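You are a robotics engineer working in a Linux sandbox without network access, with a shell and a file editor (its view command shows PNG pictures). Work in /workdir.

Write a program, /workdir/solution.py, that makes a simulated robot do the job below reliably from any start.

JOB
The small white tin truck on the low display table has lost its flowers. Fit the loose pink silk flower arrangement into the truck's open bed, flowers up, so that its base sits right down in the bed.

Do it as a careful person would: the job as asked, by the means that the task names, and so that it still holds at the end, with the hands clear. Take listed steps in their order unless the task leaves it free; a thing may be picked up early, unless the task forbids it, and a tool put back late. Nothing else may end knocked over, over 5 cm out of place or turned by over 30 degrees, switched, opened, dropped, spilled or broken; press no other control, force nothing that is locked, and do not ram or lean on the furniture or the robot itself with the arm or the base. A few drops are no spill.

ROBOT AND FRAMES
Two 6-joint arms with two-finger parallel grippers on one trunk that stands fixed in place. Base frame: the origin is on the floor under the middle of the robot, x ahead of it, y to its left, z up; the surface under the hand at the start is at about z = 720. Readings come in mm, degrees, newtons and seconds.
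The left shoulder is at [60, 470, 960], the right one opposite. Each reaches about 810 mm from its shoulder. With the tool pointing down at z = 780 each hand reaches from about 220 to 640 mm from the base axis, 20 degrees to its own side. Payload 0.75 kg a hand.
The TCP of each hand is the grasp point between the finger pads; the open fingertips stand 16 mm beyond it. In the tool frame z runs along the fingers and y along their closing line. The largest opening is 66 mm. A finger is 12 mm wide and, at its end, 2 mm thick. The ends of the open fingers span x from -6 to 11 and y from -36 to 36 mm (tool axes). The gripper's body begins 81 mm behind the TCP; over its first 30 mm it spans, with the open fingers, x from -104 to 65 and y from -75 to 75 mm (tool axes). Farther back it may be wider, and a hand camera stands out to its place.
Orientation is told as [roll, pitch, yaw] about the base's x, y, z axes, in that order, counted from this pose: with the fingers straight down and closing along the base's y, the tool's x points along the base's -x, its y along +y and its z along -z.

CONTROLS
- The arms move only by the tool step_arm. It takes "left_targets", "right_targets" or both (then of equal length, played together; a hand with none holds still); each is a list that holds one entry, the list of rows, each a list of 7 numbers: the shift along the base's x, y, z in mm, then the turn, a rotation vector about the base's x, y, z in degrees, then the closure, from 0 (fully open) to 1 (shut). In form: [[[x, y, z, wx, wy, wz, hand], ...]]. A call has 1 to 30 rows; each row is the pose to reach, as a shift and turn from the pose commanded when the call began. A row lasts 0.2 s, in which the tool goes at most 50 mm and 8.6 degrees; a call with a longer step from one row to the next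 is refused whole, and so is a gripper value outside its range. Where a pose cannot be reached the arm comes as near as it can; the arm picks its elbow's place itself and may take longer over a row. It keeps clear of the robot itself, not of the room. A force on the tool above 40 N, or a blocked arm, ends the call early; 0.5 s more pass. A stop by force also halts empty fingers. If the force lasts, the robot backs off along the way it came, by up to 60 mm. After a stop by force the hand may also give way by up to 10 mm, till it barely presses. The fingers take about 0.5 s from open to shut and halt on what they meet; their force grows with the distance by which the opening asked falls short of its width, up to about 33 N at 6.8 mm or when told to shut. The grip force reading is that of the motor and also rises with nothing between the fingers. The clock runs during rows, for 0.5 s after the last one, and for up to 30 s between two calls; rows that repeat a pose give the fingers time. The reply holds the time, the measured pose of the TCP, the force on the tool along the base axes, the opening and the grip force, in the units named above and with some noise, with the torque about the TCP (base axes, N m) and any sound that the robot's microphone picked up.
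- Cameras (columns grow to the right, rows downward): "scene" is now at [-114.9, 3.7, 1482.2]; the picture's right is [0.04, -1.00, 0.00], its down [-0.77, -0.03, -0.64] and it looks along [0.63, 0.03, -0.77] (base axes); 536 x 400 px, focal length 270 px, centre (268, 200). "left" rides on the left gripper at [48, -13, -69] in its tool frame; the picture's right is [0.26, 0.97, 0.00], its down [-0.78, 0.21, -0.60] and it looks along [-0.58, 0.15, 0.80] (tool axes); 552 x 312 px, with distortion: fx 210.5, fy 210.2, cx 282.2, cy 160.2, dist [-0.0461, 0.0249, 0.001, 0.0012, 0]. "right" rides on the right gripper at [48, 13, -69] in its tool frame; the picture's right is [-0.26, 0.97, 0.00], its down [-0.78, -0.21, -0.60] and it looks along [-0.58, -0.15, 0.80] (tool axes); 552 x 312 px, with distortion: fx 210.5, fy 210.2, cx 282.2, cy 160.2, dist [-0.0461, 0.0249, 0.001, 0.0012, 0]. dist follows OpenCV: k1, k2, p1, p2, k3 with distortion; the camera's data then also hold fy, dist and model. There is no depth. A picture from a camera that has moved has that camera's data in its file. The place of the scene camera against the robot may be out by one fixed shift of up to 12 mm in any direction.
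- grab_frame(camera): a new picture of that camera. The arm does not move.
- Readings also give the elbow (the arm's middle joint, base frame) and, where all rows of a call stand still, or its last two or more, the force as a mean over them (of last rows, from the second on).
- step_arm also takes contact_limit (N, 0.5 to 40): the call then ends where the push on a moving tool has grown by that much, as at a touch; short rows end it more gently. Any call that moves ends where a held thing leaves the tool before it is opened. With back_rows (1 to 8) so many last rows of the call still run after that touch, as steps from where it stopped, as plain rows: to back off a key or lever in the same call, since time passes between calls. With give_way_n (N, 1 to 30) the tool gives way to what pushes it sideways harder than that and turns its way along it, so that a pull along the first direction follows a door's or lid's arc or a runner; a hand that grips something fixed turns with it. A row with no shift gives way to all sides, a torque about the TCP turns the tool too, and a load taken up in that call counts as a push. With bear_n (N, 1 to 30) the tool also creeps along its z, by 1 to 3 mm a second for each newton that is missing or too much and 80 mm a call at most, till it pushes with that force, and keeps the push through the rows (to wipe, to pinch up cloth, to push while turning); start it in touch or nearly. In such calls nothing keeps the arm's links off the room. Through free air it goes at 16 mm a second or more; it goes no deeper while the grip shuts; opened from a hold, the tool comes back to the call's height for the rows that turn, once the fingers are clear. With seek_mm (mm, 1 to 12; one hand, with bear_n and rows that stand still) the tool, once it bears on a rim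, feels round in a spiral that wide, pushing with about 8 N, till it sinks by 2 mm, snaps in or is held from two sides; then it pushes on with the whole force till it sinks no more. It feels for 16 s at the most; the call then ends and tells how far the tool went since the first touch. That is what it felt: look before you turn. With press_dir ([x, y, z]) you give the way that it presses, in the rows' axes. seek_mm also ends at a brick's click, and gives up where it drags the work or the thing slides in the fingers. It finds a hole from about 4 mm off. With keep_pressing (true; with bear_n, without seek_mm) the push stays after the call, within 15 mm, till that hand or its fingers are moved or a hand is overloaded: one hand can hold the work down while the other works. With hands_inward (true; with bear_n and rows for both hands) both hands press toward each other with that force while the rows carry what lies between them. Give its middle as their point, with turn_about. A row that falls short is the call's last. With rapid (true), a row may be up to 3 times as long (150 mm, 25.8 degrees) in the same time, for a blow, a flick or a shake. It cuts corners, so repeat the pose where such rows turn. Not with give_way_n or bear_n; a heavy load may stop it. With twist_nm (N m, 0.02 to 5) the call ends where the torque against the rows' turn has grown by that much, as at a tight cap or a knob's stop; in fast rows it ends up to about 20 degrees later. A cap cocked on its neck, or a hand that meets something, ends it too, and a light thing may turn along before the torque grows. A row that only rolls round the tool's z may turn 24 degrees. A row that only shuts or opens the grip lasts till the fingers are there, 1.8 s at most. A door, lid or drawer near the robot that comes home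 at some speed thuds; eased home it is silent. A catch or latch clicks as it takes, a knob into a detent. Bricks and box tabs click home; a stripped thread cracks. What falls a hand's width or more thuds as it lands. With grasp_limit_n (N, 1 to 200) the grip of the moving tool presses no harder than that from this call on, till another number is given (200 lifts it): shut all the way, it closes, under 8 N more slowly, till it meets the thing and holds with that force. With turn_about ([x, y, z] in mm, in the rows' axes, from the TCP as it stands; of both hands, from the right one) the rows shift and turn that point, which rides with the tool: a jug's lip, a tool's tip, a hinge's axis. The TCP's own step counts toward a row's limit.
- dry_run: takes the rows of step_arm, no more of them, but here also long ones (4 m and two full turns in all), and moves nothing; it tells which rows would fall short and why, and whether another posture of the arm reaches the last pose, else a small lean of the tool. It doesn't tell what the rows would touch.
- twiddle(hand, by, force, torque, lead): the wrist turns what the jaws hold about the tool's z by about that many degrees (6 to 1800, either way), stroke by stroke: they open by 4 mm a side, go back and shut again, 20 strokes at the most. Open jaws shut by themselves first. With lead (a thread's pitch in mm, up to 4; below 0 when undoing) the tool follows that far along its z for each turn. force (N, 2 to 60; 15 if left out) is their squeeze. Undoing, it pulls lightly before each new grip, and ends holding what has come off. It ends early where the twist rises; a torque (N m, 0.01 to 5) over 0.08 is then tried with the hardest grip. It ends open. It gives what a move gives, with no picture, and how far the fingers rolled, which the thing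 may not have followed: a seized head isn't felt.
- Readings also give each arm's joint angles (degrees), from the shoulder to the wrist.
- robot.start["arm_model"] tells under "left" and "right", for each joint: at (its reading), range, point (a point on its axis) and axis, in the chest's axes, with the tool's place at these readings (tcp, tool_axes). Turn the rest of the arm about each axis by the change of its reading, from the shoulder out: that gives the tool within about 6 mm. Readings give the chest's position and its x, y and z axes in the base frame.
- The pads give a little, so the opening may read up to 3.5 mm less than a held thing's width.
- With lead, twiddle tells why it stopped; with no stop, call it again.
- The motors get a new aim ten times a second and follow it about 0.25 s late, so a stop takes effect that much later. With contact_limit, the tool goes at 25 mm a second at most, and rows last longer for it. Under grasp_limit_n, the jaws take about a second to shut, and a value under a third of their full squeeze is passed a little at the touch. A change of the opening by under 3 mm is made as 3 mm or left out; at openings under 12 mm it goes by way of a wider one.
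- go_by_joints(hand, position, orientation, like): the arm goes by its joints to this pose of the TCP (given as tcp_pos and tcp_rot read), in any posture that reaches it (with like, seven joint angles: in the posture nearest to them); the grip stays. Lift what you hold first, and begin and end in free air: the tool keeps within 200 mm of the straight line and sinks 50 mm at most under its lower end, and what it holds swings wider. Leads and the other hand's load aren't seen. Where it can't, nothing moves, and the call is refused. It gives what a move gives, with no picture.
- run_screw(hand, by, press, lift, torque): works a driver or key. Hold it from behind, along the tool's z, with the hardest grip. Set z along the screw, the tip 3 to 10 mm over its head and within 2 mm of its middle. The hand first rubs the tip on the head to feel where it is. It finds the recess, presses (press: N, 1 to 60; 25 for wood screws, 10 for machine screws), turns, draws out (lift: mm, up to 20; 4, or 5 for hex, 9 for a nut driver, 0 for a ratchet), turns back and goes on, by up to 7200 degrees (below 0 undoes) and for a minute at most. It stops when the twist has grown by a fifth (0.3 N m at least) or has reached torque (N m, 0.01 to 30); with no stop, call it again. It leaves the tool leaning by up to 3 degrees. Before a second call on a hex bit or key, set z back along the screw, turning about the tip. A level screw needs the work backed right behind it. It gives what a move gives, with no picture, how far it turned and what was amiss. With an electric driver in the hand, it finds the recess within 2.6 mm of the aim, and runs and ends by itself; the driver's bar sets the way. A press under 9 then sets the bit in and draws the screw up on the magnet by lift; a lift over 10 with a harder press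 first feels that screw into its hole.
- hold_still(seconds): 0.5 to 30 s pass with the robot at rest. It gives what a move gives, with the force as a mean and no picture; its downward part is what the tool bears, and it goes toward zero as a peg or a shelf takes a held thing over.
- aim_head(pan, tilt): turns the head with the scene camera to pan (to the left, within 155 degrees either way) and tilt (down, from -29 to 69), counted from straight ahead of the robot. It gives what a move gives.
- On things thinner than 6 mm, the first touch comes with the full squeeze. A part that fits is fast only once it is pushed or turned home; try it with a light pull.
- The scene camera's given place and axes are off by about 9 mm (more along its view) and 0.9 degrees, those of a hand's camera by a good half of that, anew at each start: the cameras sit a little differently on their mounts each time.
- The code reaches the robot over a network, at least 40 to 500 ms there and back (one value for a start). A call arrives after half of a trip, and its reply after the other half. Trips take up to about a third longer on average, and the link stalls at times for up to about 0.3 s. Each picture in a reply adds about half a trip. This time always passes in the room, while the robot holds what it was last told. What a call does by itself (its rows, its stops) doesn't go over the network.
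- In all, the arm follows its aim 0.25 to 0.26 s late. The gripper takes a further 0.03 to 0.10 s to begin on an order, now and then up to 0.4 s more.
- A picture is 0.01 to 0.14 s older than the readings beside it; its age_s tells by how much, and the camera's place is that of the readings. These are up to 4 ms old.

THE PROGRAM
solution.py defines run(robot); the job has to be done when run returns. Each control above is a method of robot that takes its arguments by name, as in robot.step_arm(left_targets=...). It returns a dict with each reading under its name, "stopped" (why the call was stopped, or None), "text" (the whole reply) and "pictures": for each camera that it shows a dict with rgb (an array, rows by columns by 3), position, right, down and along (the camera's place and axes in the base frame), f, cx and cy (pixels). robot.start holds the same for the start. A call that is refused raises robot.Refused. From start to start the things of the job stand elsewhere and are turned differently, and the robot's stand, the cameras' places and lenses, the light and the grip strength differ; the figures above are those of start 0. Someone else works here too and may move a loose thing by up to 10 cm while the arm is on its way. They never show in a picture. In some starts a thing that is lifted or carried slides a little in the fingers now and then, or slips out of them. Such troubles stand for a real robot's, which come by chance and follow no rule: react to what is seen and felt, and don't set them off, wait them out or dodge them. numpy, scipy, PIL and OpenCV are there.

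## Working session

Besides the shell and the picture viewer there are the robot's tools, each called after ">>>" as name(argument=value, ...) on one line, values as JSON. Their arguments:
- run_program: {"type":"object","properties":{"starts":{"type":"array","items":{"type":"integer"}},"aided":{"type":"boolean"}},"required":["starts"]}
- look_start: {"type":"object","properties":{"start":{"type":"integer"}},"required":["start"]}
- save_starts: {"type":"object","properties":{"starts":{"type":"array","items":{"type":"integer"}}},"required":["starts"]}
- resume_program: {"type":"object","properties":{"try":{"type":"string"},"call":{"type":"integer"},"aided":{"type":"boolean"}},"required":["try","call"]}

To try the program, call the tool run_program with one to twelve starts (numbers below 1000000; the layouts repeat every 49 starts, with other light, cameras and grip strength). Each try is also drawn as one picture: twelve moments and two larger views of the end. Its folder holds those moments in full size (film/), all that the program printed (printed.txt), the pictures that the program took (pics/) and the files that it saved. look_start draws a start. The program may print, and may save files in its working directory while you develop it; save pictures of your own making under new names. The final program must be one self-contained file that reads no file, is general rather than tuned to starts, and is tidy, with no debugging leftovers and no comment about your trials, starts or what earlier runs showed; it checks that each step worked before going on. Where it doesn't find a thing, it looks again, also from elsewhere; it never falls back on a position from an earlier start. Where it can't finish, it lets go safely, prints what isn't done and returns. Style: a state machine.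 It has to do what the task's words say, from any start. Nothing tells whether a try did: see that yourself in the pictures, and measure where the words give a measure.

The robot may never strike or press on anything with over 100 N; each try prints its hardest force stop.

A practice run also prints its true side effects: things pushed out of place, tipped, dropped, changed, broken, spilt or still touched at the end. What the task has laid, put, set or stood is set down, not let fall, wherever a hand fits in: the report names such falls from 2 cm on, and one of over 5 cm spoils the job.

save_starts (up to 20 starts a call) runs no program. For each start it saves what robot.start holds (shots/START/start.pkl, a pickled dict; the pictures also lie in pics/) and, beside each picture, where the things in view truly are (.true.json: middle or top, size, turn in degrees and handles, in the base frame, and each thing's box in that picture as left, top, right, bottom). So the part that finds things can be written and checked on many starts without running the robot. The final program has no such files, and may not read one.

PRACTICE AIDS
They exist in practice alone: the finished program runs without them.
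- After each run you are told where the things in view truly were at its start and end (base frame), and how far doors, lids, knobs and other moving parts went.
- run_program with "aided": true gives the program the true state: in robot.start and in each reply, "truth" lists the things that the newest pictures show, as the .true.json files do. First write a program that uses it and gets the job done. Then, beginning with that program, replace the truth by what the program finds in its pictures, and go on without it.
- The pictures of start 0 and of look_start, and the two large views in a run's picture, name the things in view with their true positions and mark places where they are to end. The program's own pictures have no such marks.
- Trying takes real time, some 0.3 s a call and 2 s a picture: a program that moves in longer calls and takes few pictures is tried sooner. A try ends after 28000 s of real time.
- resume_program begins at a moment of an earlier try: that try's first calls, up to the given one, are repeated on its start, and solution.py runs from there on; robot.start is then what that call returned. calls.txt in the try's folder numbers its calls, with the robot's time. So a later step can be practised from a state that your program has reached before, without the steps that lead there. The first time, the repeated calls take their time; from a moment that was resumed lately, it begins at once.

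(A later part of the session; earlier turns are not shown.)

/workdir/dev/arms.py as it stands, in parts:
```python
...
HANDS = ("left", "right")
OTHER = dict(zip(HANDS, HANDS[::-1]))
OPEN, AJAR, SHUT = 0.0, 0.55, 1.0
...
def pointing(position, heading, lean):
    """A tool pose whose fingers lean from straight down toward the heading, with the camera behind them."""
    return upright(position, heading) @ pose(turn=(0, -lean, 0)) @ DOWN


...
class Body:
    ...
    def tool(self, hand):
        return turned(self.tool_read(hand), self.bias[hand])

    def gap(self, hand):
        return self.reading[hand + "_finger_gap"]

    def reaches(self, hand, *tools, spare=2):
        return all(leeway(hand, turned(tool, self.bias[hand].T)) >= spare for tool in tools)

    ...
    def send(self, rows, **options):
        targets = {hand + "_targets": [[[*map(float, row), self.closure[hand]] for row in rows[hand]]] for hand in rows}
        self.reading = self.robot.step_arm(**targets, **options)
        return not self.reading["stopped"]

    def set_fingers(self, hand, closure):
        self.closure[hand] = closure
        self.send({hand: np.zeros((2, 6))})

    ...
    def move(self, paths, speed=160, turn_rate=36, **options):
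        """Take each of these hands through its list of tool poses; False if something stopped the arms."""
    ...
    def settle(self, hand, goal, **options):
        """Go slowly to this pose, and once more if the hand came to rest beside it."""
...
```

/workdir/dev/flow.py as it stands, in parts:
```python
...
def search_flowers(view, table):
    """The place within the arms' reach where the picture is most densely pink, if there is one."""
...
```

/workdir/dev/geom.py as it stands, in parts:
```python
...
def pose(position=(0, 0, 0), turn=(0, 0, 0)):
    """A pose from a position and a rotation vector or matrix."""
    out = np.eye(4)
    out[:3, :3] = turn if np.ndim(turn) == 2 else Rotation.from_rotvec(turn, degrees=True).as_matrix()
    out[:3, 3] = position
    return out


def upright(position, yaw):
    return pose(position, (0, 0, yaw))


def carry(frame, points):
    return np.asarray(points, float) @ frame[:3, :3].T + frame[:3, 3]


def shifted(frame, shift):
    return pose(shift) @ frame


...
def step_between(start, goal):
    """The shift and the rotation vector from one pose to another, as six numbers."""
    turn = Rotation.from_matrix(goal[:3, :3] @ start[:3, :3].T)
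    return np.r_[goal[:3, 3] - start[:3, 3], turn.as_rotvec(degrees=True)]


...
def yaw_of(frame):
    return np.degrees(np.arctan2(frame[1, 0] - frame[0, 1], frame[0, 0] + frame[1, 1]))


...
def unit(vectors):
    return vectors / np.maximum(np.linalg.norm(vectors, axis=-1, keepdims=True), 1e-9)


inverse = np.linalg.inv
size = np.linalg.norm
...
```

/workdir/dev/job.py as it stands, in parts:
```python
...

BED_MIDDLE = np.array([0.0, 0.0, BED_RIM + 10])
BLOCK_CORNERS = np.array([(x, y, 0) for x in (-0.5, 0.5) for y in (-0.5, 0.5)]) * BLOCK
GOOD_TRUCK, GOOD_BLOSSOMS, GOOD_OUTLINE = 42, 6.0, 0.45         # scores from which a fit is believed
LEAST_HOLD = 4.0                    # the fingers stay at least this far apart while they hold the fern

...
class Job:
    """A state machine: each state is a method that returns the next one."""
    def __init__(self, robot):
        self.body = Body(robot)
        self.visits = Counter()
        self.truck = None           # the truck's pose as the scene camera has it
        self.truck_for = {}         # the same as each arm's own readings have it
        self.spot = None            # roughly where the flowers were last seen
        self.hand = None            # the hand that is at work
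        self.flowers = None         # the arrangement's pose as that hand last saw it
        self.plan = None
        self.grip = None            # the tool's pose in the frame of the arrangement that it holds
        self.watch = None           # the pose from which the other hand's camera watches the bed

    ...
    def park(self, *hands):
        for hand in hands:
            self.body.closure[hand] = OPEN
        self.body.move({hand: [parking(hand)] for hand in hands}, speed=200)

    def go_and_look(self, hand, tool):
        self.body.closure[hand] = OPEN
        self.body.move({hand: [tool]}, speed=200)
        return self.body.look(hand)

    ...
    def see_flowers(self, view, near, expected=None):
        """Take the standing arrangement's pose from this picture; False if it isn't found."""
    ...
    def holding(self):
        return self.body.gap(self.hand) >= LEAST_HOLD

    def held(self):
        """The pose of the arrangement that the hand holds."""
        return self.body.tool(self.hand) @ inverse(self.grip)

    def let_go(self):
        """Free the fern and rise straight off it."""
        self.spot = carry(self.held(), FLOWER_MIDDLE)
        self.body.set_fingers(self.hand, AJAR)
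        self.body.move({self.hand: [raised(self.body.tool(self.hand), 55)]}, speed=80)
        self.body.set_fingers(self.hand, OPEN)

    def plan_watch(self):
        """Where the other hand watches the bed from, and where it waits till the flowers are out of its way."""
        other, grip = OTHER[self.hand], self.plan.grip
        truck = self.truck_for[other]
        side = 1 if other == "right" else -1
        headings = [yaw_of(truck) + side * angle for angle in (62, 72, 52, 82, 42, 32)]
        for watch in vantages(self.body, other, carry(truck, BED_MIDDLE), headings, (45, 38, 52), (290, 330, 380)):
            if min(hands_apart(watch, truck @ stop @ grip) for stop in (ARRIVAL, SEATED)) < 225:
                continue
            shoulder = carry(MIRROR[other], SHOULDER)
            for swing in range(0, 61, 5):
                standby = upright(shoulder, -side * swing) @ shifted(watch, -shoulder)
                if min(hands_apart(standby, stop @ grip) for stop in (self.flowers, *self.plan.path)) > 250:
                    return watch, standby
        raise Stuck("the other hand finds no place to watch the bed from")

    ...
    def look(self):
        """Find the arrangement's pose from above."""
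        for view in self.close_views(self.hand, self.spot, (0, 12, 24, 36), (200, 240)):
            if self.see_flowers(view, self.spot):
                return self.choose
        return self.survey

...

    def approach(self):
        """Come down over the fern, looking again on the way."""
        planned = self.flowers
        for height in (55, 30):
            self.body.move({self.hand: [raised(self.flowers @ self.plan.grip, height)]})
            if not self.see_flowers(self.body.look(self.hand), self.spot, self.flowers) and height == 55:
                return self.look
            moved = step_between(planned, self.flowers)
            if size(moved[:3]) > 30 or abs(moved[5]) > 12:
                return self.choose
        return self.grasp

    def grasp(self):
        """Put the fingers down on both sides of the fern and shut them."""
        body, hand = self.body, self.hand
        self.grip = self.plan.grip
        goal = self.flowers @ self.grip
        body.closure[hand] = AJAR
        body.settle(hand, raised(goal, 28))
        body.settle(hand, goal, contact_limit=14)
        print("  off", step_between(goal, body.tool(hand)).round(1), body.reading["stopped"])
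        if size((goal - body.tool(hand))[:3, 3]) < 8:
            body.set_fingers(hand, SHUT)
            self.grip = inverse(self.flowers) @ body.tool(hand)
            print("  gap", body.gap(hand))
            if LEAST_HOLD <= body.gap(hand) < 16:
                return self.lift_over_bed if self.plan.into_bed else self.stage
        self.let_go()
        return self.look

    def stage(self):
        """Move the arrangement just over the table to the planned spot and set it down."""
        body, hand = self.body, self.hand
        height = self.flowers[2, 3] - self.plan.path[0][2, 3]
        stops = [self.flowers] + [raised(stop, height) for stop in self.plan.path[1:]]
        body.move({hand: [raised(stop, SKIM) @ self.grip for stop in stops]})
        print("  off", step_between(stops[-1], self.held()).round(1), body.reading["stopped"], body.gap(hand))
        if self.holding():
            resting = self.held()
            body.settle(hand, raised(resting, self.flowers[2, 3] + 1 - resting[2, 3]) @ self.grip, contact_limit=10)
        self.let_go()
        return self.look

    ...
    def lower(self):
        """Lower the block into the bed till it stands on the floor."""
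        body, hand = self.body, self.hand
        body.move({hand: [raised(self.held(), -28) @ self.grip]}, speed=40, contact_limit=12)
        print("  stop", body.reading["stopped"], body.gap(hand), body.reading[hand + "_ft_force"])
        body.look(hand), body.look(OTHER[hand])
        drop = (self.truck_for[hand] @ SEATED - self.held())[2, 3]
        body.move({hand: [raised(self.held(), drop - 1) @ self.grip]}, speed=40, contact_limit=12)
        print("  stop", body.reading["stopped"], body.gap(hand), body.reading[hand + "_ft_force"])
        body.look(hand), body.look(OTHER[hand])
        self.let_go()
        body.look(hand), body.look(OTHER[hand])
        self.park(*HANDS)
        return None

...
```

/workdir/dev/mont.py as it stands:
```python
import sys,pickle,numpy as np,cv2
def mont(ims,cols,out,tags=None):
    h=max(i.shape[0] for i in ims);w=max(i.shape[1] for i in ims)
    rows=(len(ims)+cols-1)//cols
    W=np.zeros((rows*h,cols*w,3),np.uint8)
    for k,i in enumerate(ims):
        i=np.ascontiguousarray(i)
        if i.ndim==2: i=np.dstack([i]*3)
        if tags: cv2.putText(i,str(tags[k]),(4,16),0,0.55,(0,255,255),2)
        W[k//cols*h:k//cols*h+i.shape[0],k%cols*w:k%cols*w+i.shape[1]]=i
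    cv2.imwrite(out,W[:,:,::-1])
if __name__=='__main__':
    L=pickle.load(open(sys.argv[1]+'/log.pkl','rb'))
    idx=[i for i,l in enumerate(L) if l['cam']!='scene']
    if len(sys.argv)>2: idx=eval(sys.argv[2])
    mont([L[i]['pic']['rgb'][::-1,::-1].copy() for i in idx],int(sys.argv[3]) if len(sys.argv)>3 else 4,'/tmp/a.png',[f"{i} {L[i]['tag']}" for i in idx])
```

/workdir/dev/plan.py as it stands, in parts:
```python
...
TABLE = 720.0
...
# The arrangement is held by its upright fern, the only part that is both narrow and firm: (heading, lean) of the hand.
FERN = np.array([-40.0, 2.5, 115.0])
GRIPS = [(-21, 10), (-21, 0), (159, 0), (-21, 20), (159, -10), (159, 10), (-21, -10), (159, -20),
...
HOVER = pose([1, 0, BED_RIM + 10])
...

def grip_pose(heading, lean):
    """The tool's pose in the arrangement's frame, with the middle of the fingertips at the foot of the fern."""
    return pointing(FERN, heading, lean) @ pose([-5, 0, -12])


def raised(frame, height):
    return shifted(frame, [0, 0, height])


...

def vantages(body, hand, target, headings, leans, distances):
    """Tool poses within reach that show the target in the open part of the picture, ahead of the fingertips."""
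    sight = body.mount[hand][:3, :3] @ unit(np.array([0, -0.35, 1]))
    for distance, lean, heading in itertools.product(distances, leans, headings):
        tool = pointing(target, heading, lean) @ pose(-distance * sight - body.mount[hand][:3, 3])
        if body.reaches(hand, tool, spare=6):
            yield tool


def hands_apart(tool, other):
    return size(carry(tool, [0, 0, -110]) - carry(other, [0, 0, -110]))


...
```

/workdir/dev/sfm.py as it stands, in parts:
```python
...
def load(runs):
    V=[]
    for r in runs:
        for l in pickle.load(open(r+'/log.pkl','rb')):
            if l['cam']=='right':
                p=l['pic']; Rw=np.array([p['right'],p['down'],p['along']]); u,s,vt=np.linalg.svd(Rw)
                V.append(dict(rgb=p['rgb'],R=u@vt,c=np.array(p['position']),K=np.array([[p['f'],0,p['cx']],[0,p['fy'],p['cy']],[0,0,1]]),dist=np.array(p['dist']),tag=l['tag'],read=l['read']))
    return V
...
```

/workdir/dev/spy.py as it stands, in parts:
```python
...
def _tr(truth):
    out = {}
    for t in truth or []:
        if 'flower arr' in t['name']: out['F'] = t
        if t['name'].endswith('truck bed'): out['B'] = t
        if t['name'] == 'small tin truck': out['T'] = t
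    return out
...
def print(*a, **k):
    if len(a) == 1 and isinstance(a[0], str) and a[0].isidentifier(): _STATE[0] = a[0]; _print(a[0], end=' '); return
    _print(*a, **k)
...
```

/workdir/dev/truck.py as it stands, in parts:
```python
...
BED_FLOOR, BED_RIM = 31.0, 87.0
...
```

```bash
cd /workdir; python3 - <<'E'
s=open('dev/plan.py').read()
a=s.index('def vantages'); b=s.index('def hands_apart')
s=s[:a]+'''def facing(body, hand, tool, target, distance):
    """The tool moved, without turning, to where its camera has the target ahead of the fingertips."""
    mount = body.mount[hand]
    sight = mount[:3, :3] @ unit(np.array([0, -0.33, 1]))
    return pose(target, tool[:3, :3]) @ pose(-distance * sight - mount[:3, 3])


def vantages(body, hand, target, headings, leans, distances):
    """Tool poses within reach that show the target."""
    tools = (facing(body, hand, pointing(target, heading, lean), target, distance)
             for distance, lean, heading in itertools.product(distances, leans, headings))
    return (tool for tool in tools if body.reaches(hand, tool, spare=6))


'''+s[b:]
open('dev/plan.py','w').write(s)
E
cat > dev/e10.py <<'E'

def run(robot):
    j = Job(robot); b = j.body; j.park(*HANDS); h = j.hand = 'right'
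    j.spot = search_flowers(b.look('scene'), TABLE); j.look()
    def tr():
        f = [t for t in robot.last['truth'] if 'flower arr' in t['name']]
        return (f[0]['centre'], f[0]['yaw'], f[0]['tilt']) if f else None
    for lean, dx, dz in [(10, 0, 0), (27, 0, 0), (27, 6, 0), (27, 12, 0), (20, 4, 0), (34, 8, 0), (27, 6, -3), (0, 0, 0), (20, 10, 0), (20,-3,0)]:
        G = pointing(FERN + [0.93 * dx, -0.36 * dx, dz], -21, lean) @ pose([-5, 0, -12])
        for k in range(2):
            v = j.go_and_look(h, facing(b, h, j.flowers @ G, j.spot, 175))
            if j.see_flowers(v, j.spot, j.flowers): break
        goal = j.flowers @ G; b.closure[h] = AJAR; t0 = tr()
        b.move({h: [raised(goal, 35)]}); b.settle(h, goal); off = step_between(goal, b.tool(h))[:3].round(1); t1 = tr()
        b.set_fingers(h, SHUT); j.grip = inverse(j.flowers) @ b.tool(h); g = b.gap(h); b.send({h: np.zeros((1, 6))}); t2 = tr(); T = b.tool(h)
        b.move({h: [raised(T, 25)]}); b.send({h: np.zeros((2, 6))}); t3 = tr(); g3 = b.gap(h)
        b.look(h)
        print('RES', lean, dx, dz, 'off', off, 'yaw0', t0[1], 'at', t1[1:], 'closed', g, t2[1:], 'lift', g3, t3[1:], t3[0][2])
        b.move({h: [T]}, speed=40); j.let_go()
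        j.flowers = upright(j.flowers[:3, 3], yaw_of(j.flowers) + t3[1] - t0[1])
E
cd dev; cat geom.py flow.py edge.py block.py truck.py fing.py arms.py plan.py job.py e10.py spy.py > ../solution.py
```

```text
(no output)
```

>>> run_program(starts=[4,9], aided=true)

```text
start 4: the program ran to its end; ended at 180 s after 142 calls; force stops 0; side effects: none; picture: runs/019_start4/film.png
truly, at the start (base frame, mm): small silk flower arrangement middle [412.0, -213.0, 793.0], turned -19.0 degrees; third top-shelf truck bed top [467.0, 50.0, 751.0], turned 0.0 degrees; third top-shelf truck rear wheels middle [458.0, 50.0, 747.0], turned to 0.0 degrees (shut 0.0, open 360.0); small tin truck middle [555.0, 50.0, 804.0], turned 0.0 degrees; boxwood sprig middle [747.0, -227.0, 740.0], turned 0.0 degrees
truly, at the end (base frame, mm): small silk flower arrangement middle [423.0, -214.0, 793.0], turned -27.0 degrees; third top-shelf truck bed top [467.0, 50.0, 751.0], turned 0.0 degrees; small tin truck middle [555.0, 50.0, 804.0], turned 0.0 degrees; navy ceramic pumpkin middle [578.0, 468.0, 814.0], turned -93.0 degrees
truly, parts that move: third top-shelf truck rear wheels turns from 0 (shut) to 360 (open) degrees: 0 at the start, 0 to 0 on the way, 0 at the end; third top-shelf truck front wheels turns from 0 (shut) to 360 (open) degrees: 0 at the start, 0 to 0 on the way, 0 at the end
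lt 1 rel [ -63.5 -269.    20. ] -28.0
RES 27 6 0 off [1.9 0.6 3.2] yaw0 -28.0 at (-28.0, 1) closed 8.3 (-28.0, 0) lift 8.3 (-28.0, 1) 813.0
   #8 right t=63 F [416.0, -215.0, 793.0] -30.0 tilt 0 rel [ -54.5 -265.     0. ] -30.0
  flowers 7.8
  at [ 415.7 -198.7  728.7] -24.5 0.3
   #9 right t=74 F [412.0, -213.0, 817.0] -16.0 tilt 17 rel [ -58.5 -263.    24. ] -16.0
RES 27 12 0 off [-0.6 -0.9 -0.7] yaw0 -30.0 at (-30.0, 0) closed 16.6 (-26.0, 2) lift 5.1 (-16.0, 17) 817.0
   #10 right t=81 F [414.0, -230.0, 793.0] -27.0 tilt 0 rel [ -56.5 -280.     0. ] -27.0
  flowers 12.8
  at [ 414.  -215.1  728.7] -21.8 0.3
   #11 right t=91 F [413.0, -226.0, 817.0] -28.0 tilt 1 rel [ -57.5 -276.    24. ] -28.0
RES 20 4 0 off [1.1 0.5 1.1] yaw0 -27.0 at (-27.0, 1) closed 8.3 (-28.0, 0) lift 8.3 (-28.0, 1) 817.0
   #12 right t=98 F [418.0, -226.0, 793.0] -29.0 tilt 0 rel [ -52.5 -276.     0. ] -29.0
  flowers 6.5
  at [ 417.9 -206.1  728.8] -24.1 0.6
   #13 right t=108 F [416.0, -216.0, 814.0] -23.0 tilt 4 rel [ -54.5 -266.    21. ] -23.0
RES 34 8 0 off [ 0.7 -0.6 -0.3] yaw0 -29.0 at (-29.0, 0) closed 21.1 (-26.0, 2) lift 7.4 (-23.0, 4) 814.0
   #14 right t=115 F [421.0, -215.0, 793.0] -26.0 tilt 0 rel [ -49.5 -265.     0. ] -26.0
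  flowers 9.0
  at [ 420.1 -198.3  728.7] -21.2 0.5
   #15 right t=125 F [416.0, -220.0, 803.0] -27.0 tilt 2 rel [ -54.5 -270.    10. ] -27.0
RES 27 6 -3 off [-0.4  0.8  5.1] yaw0 -26.0 at (-27.0, 2) closed 8.3 (-27.0, 0) lift 8.3 (-27.0, 2) 803.0
   #16 right t=132 F [428.0, -211.0, 793.0] -28.0 tilt 0 rel [ -42.5 -261.     0. ] -28.0
  flowers 11.6
  at [ 425.  -203.3  726.5] -22.7 1.0
   #17 right t=141 F [425.0, -212.0, 819.0] -29.0 tilt 1 rel [ -45.5 -262.    26. ] -29.0
RES 0 0 0 off [-0.3 -1.  -0.6] yaw0 -28.0 at (-28.0, 0) closed 8.3 (-29.0, 1) lift 8.3 (-29.0, 1) 819.0
   #18 right t=149 F [425.0, -214.0, 793.0] -29.0 tilt 0 rel [ -45.5 -264.     0. ] -29.0
  flowers 8.4
  at [ 424.1 -199.4  729. ] -23.5 0.7
   #19 right t=159 F [416.0, -209.0, 815.0] -23.0 tilt 9 rel [ -54.5 -259.    22. ] -23.0
RES 20 10 0 off [-1.  -3.1 -1.9] yaw0 -29.0 at (-28.0, 0) closed 15.0 (-25.0, 3) lift 5.1 (-23.0, 9) 815.0
   #20 right t=166 F [423.0, -213.0, 793.0] -24.0 tilt 0 rel [ -47.5 -263.     0. ] -24.0
  flowers 10.4
  at [ 422.3 -200.3  728. ] -18.6 0.2
   #21 right t=174 F [420.0, -215.0, 815.0] -26.0 tilt 0 rel [ -50.5 -265.    22. ] -26.0
RES 20 -3 0 off [-1.  -2.  -0.5] yaw0 -24.0 at (-24.0, 0) closed 7.7 (-25.0, 0) lift 7.7 (-26.0, 0) 815.0

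start 9: the program ran to its end; ended at 199 s after 141 calls; force stops 0; side effects: none; picture: runs/019_start9/film.png
truly, at the start (base frame, mm): small silk flower arrangement middle [459.0, -149.0, 793.0], turned 21.0 degrees; third top-shelf truck bed top [517.0, 50.0, 751.0], turned 0.0 degrees; third top-shelf truck rear wheels middle [508.0, 50.0, 747.0], turned to 0.0 degrees (shut 0.0, open 360.0); small tin truck middle [605.0, 50.0, 804.0], turned 0.0 degrees; third top-shelf truck front wheels middle [695.0, 50.0, 747.0], turned to 0.0 degrees (shut 0.0, open 360.0); navy ceramic pumpkin middle [628.0, 468.0, 814.0], turned -93.0 degrees
truly, at the end (base frame, mm): small silk flower arrangement middle [455.0, -139.0, 793.0], turned 11.0 degrees; third top-shelf truck bed top [517.0, 50.0, 751.0], turned 0.0 degrees; third top-shelf truck rear wheels middle [508.0, 50.0, 747.0], turned to 0.0 degrees (shut 0.0, open 360.0); small tin truck middle [605.0, 50.0, 804.0], turned 0.0 degrees; boxwood sprig middle [797.0, -227.0, 740.0], turned 0.0 degrees; navy ceramic pumpkin middle [628.0, 468.0, 814.0], turned -93.0 degrees
truly, parts that move: third top-shelf truck rear wheels turns from 0 (shut) to 360 (open) degrees: 0 at the start, 0 to 0 on the way, 0 at the end; third top-shelf truck front wheels turns from 0 (shut) to 360 (open) degrees: 0 at the start, 0 to 0 on the way, 0 at the end
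[ 444.9 -148.3  724.6] 13.9 0.4
   #7 right t=62 F [460.0, -148.0, 816.0] 14.0 tilt 1 rel [ -60.5 -198.    23. ] 14.0
RES 27 6 0 off [0.7 1.2 1.5] yaw0 15.0 at (15.0, 0) closed 8.2 (15.0, 0) lift 8.2 (14.0, 1) 816.0
   #8 right t=70 F [459.0, -147.0, 793.0] 13.0 tilt 0 rel [ -61.5 -197.     0. ] 13.0
  flowers 8.0
  at [ 445.  -147.   724.3] 11.8 0.2
   #9 right t=79 F [452.0, -144.0, 816.0] 18.0 tilt 2 rel [ -68.5 -194.    23. ] 18.0
RES 27 12 0 off [ 1.  -0.5  0.7] yaw0 13.0 at (14.0, 0) closed 5.9 (18.0, 0) lift 5.9 (18.0, 2) 816.0
   #10 right t=87 F [451.0, -147.0, 793.0] 18.0 tilt 0 rel [ -69.5 -197.     0. ] 18.0
  flowers 10.1
  at [ 438.9 -147.2  725.6] 16.0 0.3
   #11 right t=98 F [454.0, -146.0, 817.0] 18.0 tilt 0 rel [ -66.5 -196.    24. ] 18.0
RES 20 4 0 off [ 0.8 -0.7 -0.4] yaw0 18.0 at (18.0, 0) closed 8.2 (18.0, 0) lift 8.2 (18.0, 0) 817.0
   #12 right t=106 F [454.0, -145.0, 793.0] 16.0 tilt 0 rel [ -66.5 -195.     0. ] 16.0
  flowers 6.4
  at [ 439.  -146.4  721.5] 14.4 0.7
   #13 right t=117 F [454.0, -144.0, 811.0] 16.0 tilt 1 rel [ -66.5 -194.    18. ] 16.0
RES 34 8 0 off [2.4 2.9 4.1] yaw0 16.0 at (16.0, 0) closed 8.2 (16.0, 0) lift 8.2 (16.0, 1) 811.0
   #14 right t=125 F [457.0, -138.0, 793.0] 15.0 tilt 0 rel [ -63.5 -188.     0. ] 15.0
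  flowers 7.9
  at [ 443.4 -138.5  723.5] 13.5 0.5
   #15 right t=135 F [457.0, -141.0, 810.0] 14.0 tilt 1 rel [ -63.5 -191.    17. ] 14.0
RES 27 6 -3 off [2.5 2.  5. ] yaw0 15.0 at (15.0, 0) closed 8.2 (14.0, 1) lift 8.2 (14.0, 1) 810.0
   #16 right t=144 F [456.0, -133.0, 793.0] 13.0 tilt 0 rel [ -64.5 -183.     0. ] 13.0
  flowers 11.1
  at [ 447.1 -132.   727.2] 10.7 0.7
   #17 right t=154 F [458.0, -135.0, 814.0] 12.0 tilt 0 rel [ -62.5 -185.    21. ] 12.0
RES 0 0 0 off [-0.7  0.6 -0.7] yaw0 13.0 at (13.0, 0) closed 8.2 (12.0, 0) lift 8.2 (12.0, 0) 814.0
   #18 right t=162 F [456.0, -131.0, 793.0] 10.0 tilt 0 rel [ -64.5 -181.     0. ] 10.0
  flowers 9.0
  at [ 443.2 -129.8  725.1] 8.6 0.3
   #19 right t=172 F [458.0, -132.0, 813.0] 10.0 tilt 1 rel [ -62.5 -182.    20. ] 10.0
RES 20 10 0 off [1.3 1.  1.7] yaw0 10.0 at (10.0, 0) closed 8.2 (10.0, 1) lift 8.2 (10.0, 1) 813.0
   #20 right t=181 F [459.0, -132.0, 793.0] 10.0 tilt 0 rel [ -61.5 -182.     0. ] 10.0
  flowers 9.4
  at [ 446.6 -130.5  724.8] 8.6 0.2
   #21 right t=192 F [457.0, -135.0, 817.0] 10.0 tilt 4 rel [ -63.5 -185.    24. ] 10.0
RES 20 -3 0 off [-2.7 -3.4 -2.9] yaw0 10.0 at (10.0, 0) closed 7.6 (10.0, 3) lift 7.3 (10.0, 4) 817.0
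```

```bash
cd /workdir; for d in runs/019*; do grep "RES\|  flowers\|Error" $d/printed.txt | tr '\n' ' ' | sed 's/  flowers/\nfl/g' | cut -c1-170; echo; done
```

```text
fl 9.7 
fl 9.2 RES 10 0 0 off [-0.7 -1.2 -1.5] yaw0 -19.0 at (-19.0, 0) closed 8.6 (-20.0, 0) lift 8.3 (-20.0, 1) 818.0 
fl 8.4 RES 27 0 0 off [-0.  -3.2  0.3] yaw0 -21.0 at (-21.0, 1) closed 8.0 (-22.0, 0) lift 7.4 (-26.0, 1) 815.0 
fl 8.4 RES 27 6 0 off [1.9 0.6 3.2] yaw0 -28.0 at (-28.0, 1) closed 8.3 (-28.0, 0) lift 8.3 (-28.0, 1) 813.0 
fl 7.8 RES 27 12 0 off [-0.6 -0.9 -0.7] yaw0 -30.0 at (-30.0, 0) closed 16.6 (-26.0, 2) lift 5.1 (-16.0, 17) 817.0 
fl 12.8 RES 20 4 0 off [1.1 0.5 1.1] yaw0 -27.0 at (-27.0, 1) closed 8.3 (-28.0, 0) lift 8.3 (-28.0, 1) 817.0 
fl 6.5 RES 34 8 0 off [ 0.7 -0.6 -0.3] yaw0 -29.0 at (-29.0, 0) closed 21.1 (-26.0, 2) lift 7.4 (-23.0, 4) 814.0 
fl 9.0 RES 27 6 -3 off [-0.4  0.8  5.1] yaw0 -26.0 at (-27.0, 2) closed 8.3 (-27.0, 0) lift 8.3 (-27.0, 2) 803.0 
fl 11.6 RES 0 0 0 off [-0.3 -1.  -0.6] yaw0 -28.0 at (-28.0, 0) closed 8.3 (-29.0, 1) lift 8.3 (-29.0, 1) 819.0 
fl 8.4 RES 20 10 0 off [-1.  -3.1 -1.9] yaw0 -29.0 at (-28.0, 0) closed 15.0 (-25.0, 3) lift 5.1 (-23.0, 9) 815.0 
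fl 10.4 RES 20 -3 0 off [-1.  -2.  -0.5] yaw0 -24.0 at (-24.0, 0) closed 7.7 (-25.0, 0) lift 7.7 (-26.0, 0) 815.0 


fl 10.3 
fl 10.8 RES 10 0 0 off [-0.4  0.1 -0.9] yaw0 21.0 at (20.0, 0) closed 7.6 (21.0, 0) lift 7.6 (19.0, 2) 818.0 
fl 7.9 RES 27 0 0 off [ 0.5 -0.6 -0.2] yaw0 19.0 at (19.0, 0) closed 6.9 (18.0, 0) lift 6.9 (18.0, 0) 819.0 
fl 8.3 RES 27 6 0 off [0.7 1.2 1.5] yaw0 15.0 at (15.0, 0) closed 8.2 (15.0, 0) lift 8.2 (14.0, 1) 816.0 
fl 8.0 RES 27 12 0 off [ 1.  -0.5  0.7] yaw0 13.0 at (14.0, 0) closed 5.9 (18.0, 0) lift 5.9 (18.0, 2) 816.0 
fl 10.1 RES 20 4 0 off [ 0.8 -0.7 -0.4] yaw0 18.0 at (18.0, 0) closed 8.2 (18.0, 0) lift 8.2 (18.0, 0) 817.0 
fl 6.4 RES 34 8 0 off [2.4 2.9 4.1] yaw0 16.0 at (16.0, 0) closed 8.2 (16.0, 0) lift 8.2 (16.0, 1) 811.0 
fl 7.9 RES 27 6 -3 off [2.5 2.  5. ] yaw0 15.0 at (15.0, 0) closed 8.2 (14.0, 1) lift 8.2 (14.0, 1) 810.0 
fl 11.1 RES 0 0 0 off [-0.7  0.6 -0.7] yaw0 13.0 at (13.0, 0) closed 8.2 (12.0, 0) lift 8.2 (12.0, 0) 814.0 
fl 9.0 RES 20 10 0 off [1.3 1.  1.7] yaw0 10.0 at (10.0, 0) closed 8.2 (10.0, 1) lift 8.2 (10.0, 1) 813.0 
fl 9.4 RES 20 -3 0 off [-2.7 -3.4 -2.9] yaw0 10.0 at (10.0, 0) closed 7.6 (10.0, 3) lift 7.3 (10.0, 4) 817.0 
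```

```bash
cd /workdir; python3 - <<'E'
s=open('dev/plan.py').read()
s=s.replace('''def grip_pose(heading, lean):
    """The tool's pose in the arrangement's frame, with the middle of the fingertips at the foot of the fern."""
    return pointing(FERN, heading, lean) @ pose([-5, 0, -12])
''','''def grip_pose(heading, lean):
    """The tool's pose in the arrangement's frame: fingertips at the fern's foot, pads across its thickest part."""
    tips = FERN + upright(np.zeros(3), heading)[:3, 0] * 0.2 * lean
    return pointing(tips, heading, lean) @ pose([-5, 0, -12])
''')
s=s.replace("FERN = np.array([-40.0, 2.5, 115.0])","FERN = np.array([-39.5, 2.3, 115.0])\nFERN_FORWARD = np.array([0.93, -0.36, 0.0])")
open('dev/plan.py','w').write(s)
s=open('dev/job.py').read()
a=s.index('    def approach(self)'); b=s.index('    def stage(self)')
s=s[:a]+'''    def approach(self):
        """Look again from close by, with the hand already turned for the grasp."""
        planned = self.flowers
        view = self.go_and_look(self.hand, facing(self.body, self.hand, planned @ self.plan.grip, self.spot, 175))
        if not self.see_flowers(view, self.spot, planned):
            return self.look
        moved = step_between(planned, self.flowers)
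        return self.choose if size(moved[:3]) > 30 or abs(moved[5]) > 12 else self.grasp

    def grasp(self):
        """Put the fingers down on both sides of the fern and shut them; the gap tells how well they have it."""
        body, hand = self.body, self.hand
        self.grip = shifted(self.plan.grip, self.grip_offset * FERN_FORWARD)
        goal = self.flowers @ self.grip
        body.closure[hand] = AJAR
        body.move({hand: [raised(goal, 38)]})
        body.settle(hand, goal)
        print("  off", step_between(goal, body.tool(hand)).round(1), body.reading["stopped"])
        if size((goal - body.tool(hand))[:3, 3]) < 9:
            body.set_fingers(hand, SHUT)
            self.grip = inverse(self.flowers) @ body.tool(hand)
            gap, (thin, thick) = body.gap(hand), FERN_THICKNESS
            print("  gap", gap)
            if thin - 0.6 * self.poor_grasps <= gap <= thick + 2 * self.poor_grasps and self.holding():
                self.poor_grasps = self.grip_offset = 0
                return self.lift_over_bed if self.plan.into_bed else self.stage
            self.poor_grasps += 1
            self.grip_offset = np.clip(self.grip_offset + (3 if gap < thin else -4), -6, 6) if gap > 6.2 else 0
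        self.let_go()
        return self.approach

'''+s[b:]
s=s.replace(", contact_limit=10)",")").replace(", contact_limit=12)",")")
s=s.replace('''        self.watch = None ''','''        self.poor_grasps = 0
        self.grip_offset = 0        # how far along the fern the next grasp is moved after a poor one
        self.watch = None ''')
s=s.replace('''LEAST_HOLD = 4.0 ''','''FERN_THICKNESS = 7.7, 9.5          # the gap between fingers that have the fern by its thickest part
LEAST_HOLD = 4.0 ''')
s=s.replace("(62, 72, 52, 82, 42, 32)","(50, 58, 42, 66, 34)")
s=s.replace("BED_MIDDLE = np.array([0.0, 0.0, BED_RIM + 10])","BED_MIDDLE = np.array([-10.0, 0.0, BED_RIM + 10])")
open('dev/job.py','w').write(s)
E
cat > dev/e11.py <<'E'

def _align(self):
    b, h, o = self.body, self.hand, OTHER[self.hand]
    def rel():
        t = _tr(b.robot.last['truth']); f = t['F']; B = t['B']
        return upright([*(np.array(f['centre']) - [*B['top'][:2], 793] - [3.5, 0, 0])], f['yaw'] - B['yaw'])
    def fix(target):
        seen = rel(); held = self.held(); goal = pose(held[:3, 3] + (target - seen)[:3, 3], (upright(np.zeros(3), -yaw_of(seen)) @ held)[:3, :3])
        b.move({h: [goal @ self.grip]}, speed=50, turn_rate=15)
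    b.look(o); b.look(h)
    if not self.holding(): return self.recover
    fix(HOVER); fix(HOVER)
    T = self.truck_for[o]
    for az, lean in [(38, 45), (38, 56), (50, 56), (50, 45), (62, 45), (62, 56)]:
        b.move({o: [facing(b, o, pointing([0, 0, 0], yaw_of(T) + az, lean), carry(T, BED_MIDDLE), 290)]}); b.look(o)
        if not self.holding(): return self.recover
    b.move({o: [facing(b, o, pointing([0, 0, 0], yaw_of(T) + 50, 50), carry(T, BED_MIDDLE), 290)]}); b.look(o)
    fix(HOVER); b.look(o)
    self.truck_for[h] = self.held() @ inverse(rel())
    return self.lower
Job.align = _align
E
cd dev; cat geom.py flow.py edge.py block.py truck.py fing.py arms.py plan.py job.py e11.py spy.py > ../solution.py
```

```text
(no output)
```

>>> run_program(starts=[4,9,2,14], aided=true)

```text
start 4: the program ran to its end; ended at 139 s after 68 calls; force stops 0; side effects: truck tipped; truck on the floor; truck was pushed out of place; picture: runs/020_start4/film.png
truly, at the start (base frame, mm): small silk flower arrangement middle [412.0, -213.0, 793.0], turned -19.0 degrees; third top-shelf truck bed top [467.0, 50.0, 751.0], turned 0.0 degrees; third top-shelf truck rear wheels middle [458.0, 50.0, 747.0], turned to 0.0 degrees (shut 0.0, open 360.0); small tin truck middle [555.0, 50.0, 804.0], turned 0.0 degrees; boxwood sprig middle [747.0, -227.0, 740.0], turned 0.0 degrees
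truly, at the end (base frame, mm): small silk flower arrangement middle [581.0, -33.0, 793.0], turned 30.0 degrees; navy ceramic pumpkin middle [578.0, 468.0, 814.0], turned -93.0 degrees
truly, parts that move: third top-shelf truck rear wheels turns from 0 (shut) to 360 (open) degrees: 0 at the start, 0 to 294.4 on the way, 294.4 at the end; third top-shelf truck front wheels turns from 0 (shut) to 360 (open) degrees: 0 at the start, 0 to 49.4 on the way, 49.4 at the end
 ] [ 1.9  1.4 -2.2]
   #2 right t=20 F [412.0, -213.0, 793.0] -19.0 tilt 0 rel [ -58.5 -263.     0. ] -19.0
  truck 97
  at [465.   51.5 719.6] [498.3  51.  720. ] [ 3.1  4.5 -4.9]
look    #3 right t=23 F [412.0, -213.0, 793.0] -19.0 tilt 0 rel [ -58.5 -263.     0. ] -19.0
  flowers 10.5
  at [ 409.  -210.5  727.2] -18.8 2.0
choose   plan right False -21 10 [ 362. -127.  727.]
approach    #4 right t=29 F [412.0, -213.0, 793.0] -19.0 tilt 0 rel [ -58.5 -263.     0. ] -19.0
  flowers 12.0
  at [ 408.3 -206.4  727.4] -18.7 0.2
grasp   off [-2.9 -2.4 -1.3 -0.5  0.2  0.3] None
  gap 8.6
stage   off [-3.8 -4.8  7.8 -0.8  0.7 -0.3] None 8.3
look    #5 right t=46 F [366.0, -138.0, 793.0] -21.0 tilt 0 rel [-104.5 -188.     0. ] -21.0
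  flowers 13.4
  at [ 362.8 -135.8  726.5] -20.8 0.9
choose   plan left True -21 27 [440.  52. 842.]
look    #6 left t=53 F [366.0, -138.0, 793.0] -21.0 tilt 0 rel [-104.5 -188.     0. ] -21.0
  flowers 9.3
  at [ 354.2 -139.2  727.2] -22.2 1.3
choose   plan left True 159 20 [435.  43. 842.]
approach    #7 left t=66 F [366.0, -138.0, 793.0] -21.0 tilt 0 rel [-104.5 -188.     0. ] -21.0
  flowers 8.8
  at [ 355.1 -144.1  726.4] -22.8 0.1
grasp   off [ 1.3 -0.4  0.9 -0.3 -0.4 -0.1] None
  gap 8.3
lift_over_bed   stop None 8.3
_align    #8 right t=75 F [444.0, 51.0, 892.0] -1.0 tilt 1 rel [-26.5   1.   99. ] -1.0
   #9 left t=75 F [444.0, 51.0, 892.0] -1.0 tilt 1 rel [-26.5   1.   99. ] -1.0
   #10 right t=84 F [483.0, 50.0, 886.0] 1.0 tilt 5 rel [-5.5  0.  93. ] 1.0
   #11 right t=88 F [484.0, 50.0, 886.0] 1.0 tilt 5 rel [-4.5  0.  93. ] 1.0
   #12 right t=91 F [484.0, 50.0, 886.0] 1.0 tilt 5 rel [-4.5  0.  93. ] 1.0
   #13 right t=97 F [484.0, 50.0, 886.0] 1.0 tilt 5 rel [-4.5  0.  93. ] 1.0
   #14 right t=102 F [484.0, 50.0, 885.0] 1.0 tilt 5 rel [-4.5  0.  92. ] 1.0
   #15 right t=106 F [484.0, 50.0, 885.0] 1.0 tilt 5 rel [-4.5  0.  92. ] 1.0
   #16 right t=118 F [484.0, 50.0, 884.0] 1.0 tilt 6 rel [-4.5  0.  91. ] 1.0
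   #17 right t=120 F [487.0, 52.0, 887.0] 0.0 tilt 6 rel [-1.5  2.  94. ] 0.0
lower   stop None 8.3 [12.6, -13.1, 19.4]
   #18 left t=122 F [491.0, 51.0, 872.0] 0.0 tilt 9 rel [ 1.5  1.  79. ] 0.0
   #19 right t=122 F [491.0, 51.0, 872.0] 0.0 tilt 9 rel [ 1.5  1.  79. ] 0.0
  stop None 9.6 [5.0, -8.6, 22.4]
   #20 left t=124 F [515.0, 49.0, 856.0] 3.0 tilt 23
   #21 right t=124 F [515.0, 49.0, 856.0] 3.0 tilt 23
   #22 left t=130 F [581.0, -33.0, 793.0] 30.0 tilt 0
   #23 right t=130 F [581.0, -33.0, 793.0] 30.0 tilt 0

start 9: the program ran to its end; ended at 99 s after 43 calls; force stops 0; side effects: posy is still touched; picture: runs/020_start9/film.png
truly, at the start (base frame, mm): small silk flower arrangement middle [459.0, -149.0, 793.0], turned 21.0 degrees; third top-shelf truck bed top [517.0, 50.0, 751.0], turned 0.0 degrees; third top-shelf truck rear wheels middle [508.0, 50.0, 747.0], turned to 0.0 degrees (shut 0.0, open 360.0); small tin truck middle [605.0, 50.0, 804.0], turned 0.0 degrees; third top-shelf truck front wheels middle [695.0, 50.0, 747.0], turned to 0.0 degrees (shut 0.0, open 360.0); navy ceramic pumpkin middle [628.0, 468.0, 814.0], turned -93.0 degrees
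truly, at the end (base frame, mm): small silk flower arrangement middle [265.0, 144.0, 783.0], turned -42.0 degrees; third top-shelf truck bed top [517.0, 50.0, 751.0], turned 0.0 degrees; navy ceramic pumpkin middle [628.0, 468.0, 814.0], turned -93.0 degrees
truly, parts that move: third top-shelf truck rear wheels turns from 0 (shut) to 360 (open) degrees: 0 at the start, 0 to 0 on the way, 0 at the end; third top-shelf truck front wheels turns from 0 (shut) to 360 (open) degrees: 0 at the start, 0 to 0 on the way, 0 at the end
survey    #0 scene t=10 F [459.0, -149.0, 793.0] 21.0 tilt 0 rel [ -61.5 -199.     0. ] 21.0
sight_truck    #1 left t=16 F [459.0, -149.0, 793.0] 21.0 tilt 0 rel [ -61.5 -199.     0. ] 21.0
  truck 96
  at [513.1  45.7 726.5] [511.8  66.3 720. ] [ 3.5 -2.2 -5.2]
   #2 right t=23 F [459.0, -149.0, 793.0] 21.0 tilt 0 rel [ -61.5 -199.     0. ] 21.0
  truck 114
  at [513.   50.4 722.3] [511.8  66.3 720. ] [-2.2 -0.   1.3]
look    #3 right t=26 F [459.0, -149.0, 793.0] 21.0 tilt 0 rel [ -61.5 -199.     0. ] 21.0
  flowers 10.2
  at [ 450.4 -148.3  727.3] 20.3 1.0
choose   plan right False -21 10 [ 372. -108.  727.]
approach    #4 right t=33 F [459.0, -149.0, 793.0] 21.0 tilt 0 rel [ -61.5 -199.     0. ] 21.0
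  flowers 11.9
  at [ 449.2 -147.8  726.9] 20.5 0.2
grasp   off [-0.6 -0.3 -1.  -0.  -0.  -0.1] None
  gap 8.2
stage   off [-0.2 -3.  15.1 -1.  -0.1 -0.3] None 8.2
look    #5 right t=53 F [389.0, -115.0, 793.0] -16.0 tilt 0 rel [-131.5 -165.     0. ] -16.0
  flowers 15.1
  at [ 379.9 -111.9  728. ] -16.8 0.5
choose   plan left True 159 20 [488.  51. 843.]
look    #6 left t=61 F [389.0, -115.0, 793.0] -16.0 tilt 0 rel [-131.5 -165.     0. ] -16.0
  flowers 7.4
  at [ 380.9 -112.8  730.7] -17.2 0.9
choose   plan left True 159 20 [488.  46. 846.]
approach    #7 left t=75 F [389.0, -115.0, 793.0] -16.0 tilt 0 rel [-131.5 -165.     0. ] -16.0
  flowers 8.5
  at [ 380.1 -116.1  729.3] -17.8 1.1
grasp   off [ 0.7 -0.5  1.3 -0.6 -0.3 -0. ] None
  gap 8.2
lift_over_bed    [stopped: stopped in row 7 (left hand): the held thing left the tool; the commanded pose is now the measured one]
  stop stopped in row 7 (left hand): the held thing left the tool; the commanded pose is now the measured one 0.0
_align    #8 right t=84 F [265.0, 145.0, 783.0] -42.0 tilt 58 rel [-255.5   95.   -10. ] -42.0
   #9 left t=84 F [265.0, 145.0, 783.0] -42.0 tilt 58 rel [-255.5   95.   -10. ] -42.0
recover    #10 right t=84 F [265.0, 145.0, 783.0] -42.0 tilt 58 rel [-255.5   95.   -10. ] -42.0

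start 2: the program ran to its end; ended at 104 s after 55 calls; force stops 1, the hardest at 40 N; side effects: truck was pushed out of place; picture: runs/020_start2/film.png
truly, at the start (base frame, mm): small silk flower arrangement middle [349.0, -147.0, 793.0], turned 4.0 degrees; third top-shelf truck bed top [517.0, 100.0, 751.0], turned 0.0 degrees; small tin truck middle [605.0, 100.0, 804.0], turned 0.0 degrees
truly, at the end (base frame, mm): small silk flower arrangement middle [569.0, 76.0, 845.0], turned -26.0 degrees
truly, parts that move: third top-shelf truck rear wheels turns from 0 (shut) to 360 (open) degrees: 0 at the start, 0 to 282.7 on the way, 166 at the end; third top-shelf truck front wheels turns from 0 (shut) to 360 (open) degrees: 0 at the start, 0 to 26.8 on the way, 26.8 at the end
2.2] [530.1 115.4 720. ] [ 1.1 -0.2  1.1]
   #2 right t=20 F [349.0, -147.0, 793.0] 4.0 tilt 0 rel [-171.5 -247.     0. ] 4.0
  truck 112
  at [516.   98.9 719.2] [530.1 115.4 720. ] [ 4.   1.3 -2.9]
look    #3 right t=23 F [349.0, -147.0, 793.0] 4.0 tilt 0 rel [-171.5 -247.     0. ] 4.0
  flowers 7.4
  at [ 345.8 -152.1  726.6] 6.3 1.8
choose   plan right False -21 10 [399. -83. 727.]
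approach    #4 right t=28 F [374.0, -86.0, 793.0] 4.0 tilt 0 rel [-146.5 -186.     0. ] 4.0
  flowers 9.0
  at [368.  -89.3 725.6] 6.4 0.7
choose   plan left True 159 20 [491.  99. 841.]
look    #5 left t=36 F [374.0, -86.0, 793.0] 4.0 tilt 0 rel [-146.5 -186.     0. ] 4.0
  flowers 10.5
  at [365.8 -83.9 727.3] 5.6 0.2
choose   plan left True -21 20 [491. 102. 842.]
approach    #6 left t=43 F [374.0, -86.0, 793.0] 4.0 tilt 0 rel [-146.5 -186.     0. ] 4.0
  flowers 10.7
  at [364.4 -85.2 725.9] 5.4 0.2
grasp   off [-0.5 -1.1  0.7 -0.2 -0.3 -0.3] None
  gap 8.6
lift_over_bed   stop None 8.6
_align    #7 right t=52 F [499.0, 100.0, 893.0] -3.0 tilt 2 rel [-21.5   0.  100. ] -3.0
   #8 left t=52 F [499.0, 100.0, 893.0] -3.0 tilt 2 rel [-21.5   0.  100. ] -3.0
   #9 right t=59 F [521.0, 99.0, 889.0] 0.0 tilt 3 rel [ 0.5 -1.  96. ] 0.0
   #10 right t=63 F [521.0, 98.0, 889.0] 0.0 tilt 3 rel [ 0.5 -2.  96. ] 0.0
   #11 right t=66 F [521.0, 98.0, 889.0] 0.0 tilt 3 rel [ 0.5 -2.  96. ] 0.0
   #12 right t=75 F [521.0, 98.0, 888.0] 0.0 tilt 3 rel [ 0.5 -2.  95. ] 0.0
   #13 right t=78 F [521.0, 98.0, 887.0] 0.0 tilt 3 rel [ 0.5 -2.  94. ] 0.0
   #14 right t=82 F [521.0, 98.0, 887.0] 0.0 tilt 3 rel [ 0.5 -2.  94. ] 0.0
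   #15 right t=88 F [520.0, 98.0, 887.0] 0.0 tilt 3 rel [-0.5 -2.  94. ] 0.0
   #16 right t=89 F [523.0, 102.0, 889.0] 0.0 tilt 4 rel [ 2.5  2.  96. ] 0.0
lower   stop None 8.8 [11.3, -14.1, 17.9]
   #17 left t=91 F [527.0, 100.0, 878.0] 0.0 tilt 3 rel [-2.5  0.  85. ] 1.0
   #18 right t=91 F [527.0, 100.0, 878.0] 0.0 tilt 3 rel [-1.5  0.  85. ] 1.0
  stop None 9.1 [1.0, -4.3, 9.6]
   #19 left t=94 F [551.0, 93.0, 852.0] -21.0 tilt 38 rel [-59.5 -17.   59. ] 4.0
   #20 right t=94 F [551.0, 93.0, 852.0] -21.0 tilt 38 rel [-59.5 -17.   59. ] 4.0
   [stopped: stopped in row 1 (left hand): the force on the tool passed its limit at 40 N (the readings are from after the stop); the commanded pose is now the mea]
   #21 left t=100 F [569.0, 76.0, 845.0] -26.0 tilt 45 rel [  1.5 -26.   52. ] 0.0
   #22 right t=100 F [569.0, 76.0, 845.0] -26.0 tilt 45 rel [  1.5 -26.   52. ] 0.0

start 14: the program ran to its end; ended at 257 s after 118 calls; force stops 0; side effects: truck tipped; truck on the floor; truck was pushed out of place; picture: runs/020_start14/film.png
truly, at the start (base frame, mm): small silk flower arrangement middle [397.0, -228.0, 793.0], turned -158.0 degrees; third top-shelf truck bed top [467.0, 0.0, 751.0], turned 0.0 degrees; third top-shelf truck rear wheels middle [458.0, 0.0, 747.0], turned to 0.0 degrees (shut 0.0, open 360.0); small tin truck middle [555.0, 0.0, 804.0], turned 0.0 degrees; third top-shelf truck front wheels middle [645.0, 0.0, 747.0], turned to 0.0 degrees (shut 0.0, open 360.0)
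truly, at the end (base frame, mm): small silk flower arrangement middle [530.0, 18.0, 793.0], turned 35.0 degrees; navy ceramic pumpkin middle [578.0, 418.0, 814.0], turned -93.0 degrees
truly, parts that move: third top-shelf truck rear wheels turns from 0 (shut) to 360 (open) degrees: 0 at the start, 0 to 724.2 on the way, 724.2 at the end; third top-shelf truck front wheels turns from 0 (shut) to 360 (open) degrees: 0 at the start, 0 to 43.1 on the way, 43.1 at the end
 314.9 -142.1  725.1] -25.2 0.1
choose   plan right True -21 34 [434.   5. 840.]
approach    #19 right t=164 F [321.0, -146.0, 793.0] -28.0 tilt 0 rel [-149.5 -146.     0. ] -28.0
  flowers 5.7
look    #20 right t=170 F [321.0, -146.0, 793.0] -28.0 tilt 0 rel [-149.5 -146.     0. ] -28.0
  flowers 14.6
  at [ 315.  -142.4  725.4] -25.0 0.2
choose   plan right True -21 34 [434.   5. 840.]
approach    #21 right t=178 F [321.0, -146.0, 793.0] -28.0 tilt 0 rel [-149.5 -146.     0. ] -28.0
  flowers 6.0
look    #22 right t=184 F [321.0, -146.0, 793.0] -28.0 tilt 0 rel [-149.5 -146.     0. ] -28.0
  flowers 14.5
  at [ 314.5 -142.2  725.3] -25.1 0.3
choose   plan right True -21 34 [434.   5. 840.]
approach    #23 right t=192 F [321.0, -146.0, 793.0] -28.0 tilt 0 rel [-149.5 -146.     0. ] -28.0
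  flowers 4.9
look    #24 right t=198 F [321.0, -146.0, 793.0] -28.0 tilt 0 rel [-149.5 -146.     0. ] -28.0
  flowers 13.7
  at [ 314.4 -142.8  725.2] -25.2 0.2
choose   plan right True -21 34 [434.   5. 840.]
approach    #25 right t=205 F [321.0, -146.0, 793.0] -28.0 tilt 0 rel [-149.5 -146.     0. ] -28.0
  flowers 6.4
  at [ 315.6 -137.5  720.2] -25.1 0.2
grasp   off [ 1.4  0.8  3.9  0.5 -0.6 -0.3] None
  gap 8.2
lift_over_bed   stop None 8.2
_align    #26 left t=216 F [442.0, -4.0, 894.0] -4.0 tilt 2 rel [-28.5  -4.  101. ] -4.0
   #27 right t=216 F [442.0, -4.0, 894.0] -4.0 tilt 2 rel [-28.5  -4.  101. ] -4.0
   #28 left t=225 F [483.0, -3.0, 883.0] -1.0 tilt 4 rel [-8.5 -3.  90. ] -1.0
   #29 left t=226 F [483.0, -3.0, 883.0] -1.0 tilt 4 rel [-8.5 -3.  90. ] -1.0
   #30 left t=228 F [483.0, -3.0, 883.0] -1.0 tilt 4 rel [-8.5 -3.  90. ] -1.0
   #31 left t=230 F [483.0, -3.0, 883.0] -1.0 tilt 4 rel [-8.5 -3.  90. ] -1.0
   #32 left t=232 F [483.0, -4.0, 882.0] -1.0 tilt 4 rel [-8.5 -4.  89. ] -1.0
   #33 left t=236 F [483.0, -4.0, 882.0] -1.0 tilt 4 rel [-8.5 -4.  89. ] -1.0
   #34 left t=237 F [483.0, -4.0, 882.0] -1.0 tilt 4 rel [-8.5 -4.  89. ] -1.0
   #35 left t=239 F [487.0, -3.0, 885.0] 0.0 tilt 4 rel [-4.5 -3.  92. ] 0.0
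lower   stop None 8.2 [-2.9, -6.0, 1.1]
   #36 right t=242 F [493.0, -3.0, 880.0] 0.0 tilt 2 rel [-3.5 -3.  87. ] 0.0
   #37 left t=242 F [493.0, -3.0, 880.0] 0.0 tilt 2 rel [-3.5 -3.  87. ] 0.0
  stop None 7.4 [3.9, 9.4, 4.0]
   #38 right t=245 F [507.0, -11.0, 842.0] -11.0 tilt 21
   #39 left t=245 F [507.0, -12.0, 841.0] -11.0 tilt 21
   #40 right t=252 F [530.0, 18.0, 793.0] 35.0 tilt 0
   #41 left t=252 F [530.0, 18.0, 793.0] 35.0 tilt 0
```

```bash
cd /workdir; cat > dev/crop.py <<'E'
import sys; sys.path.insert(0,'/workdir/dev')
from mont import *
ims=[];tags=[]
for a in sys.argv[2:]:
    d,idx=a.split(':'); L=pickle.load(open(f'/workdir/runs/{d}/log.pkl','rb'))
    for i in eval('['+idx+']'):
        im=L[i]['pic']['rgb'][::-1,::-1][80:312,150:410]; ims.append(cv2.resize(im,None,fx=1.5,fy=1.5,interpolation=cv2.INTER_CUBIC)); tags.append(f"{d[4:]} {i}")
mont(ims,int(sys.argv[1]),'/tmp/a.png',tags)
E
python3 dev/crop.py 4 020_start2:7,9,10,11,12,14,16,18 020_start4:8,11,17,19
```

```text
(no output)
```

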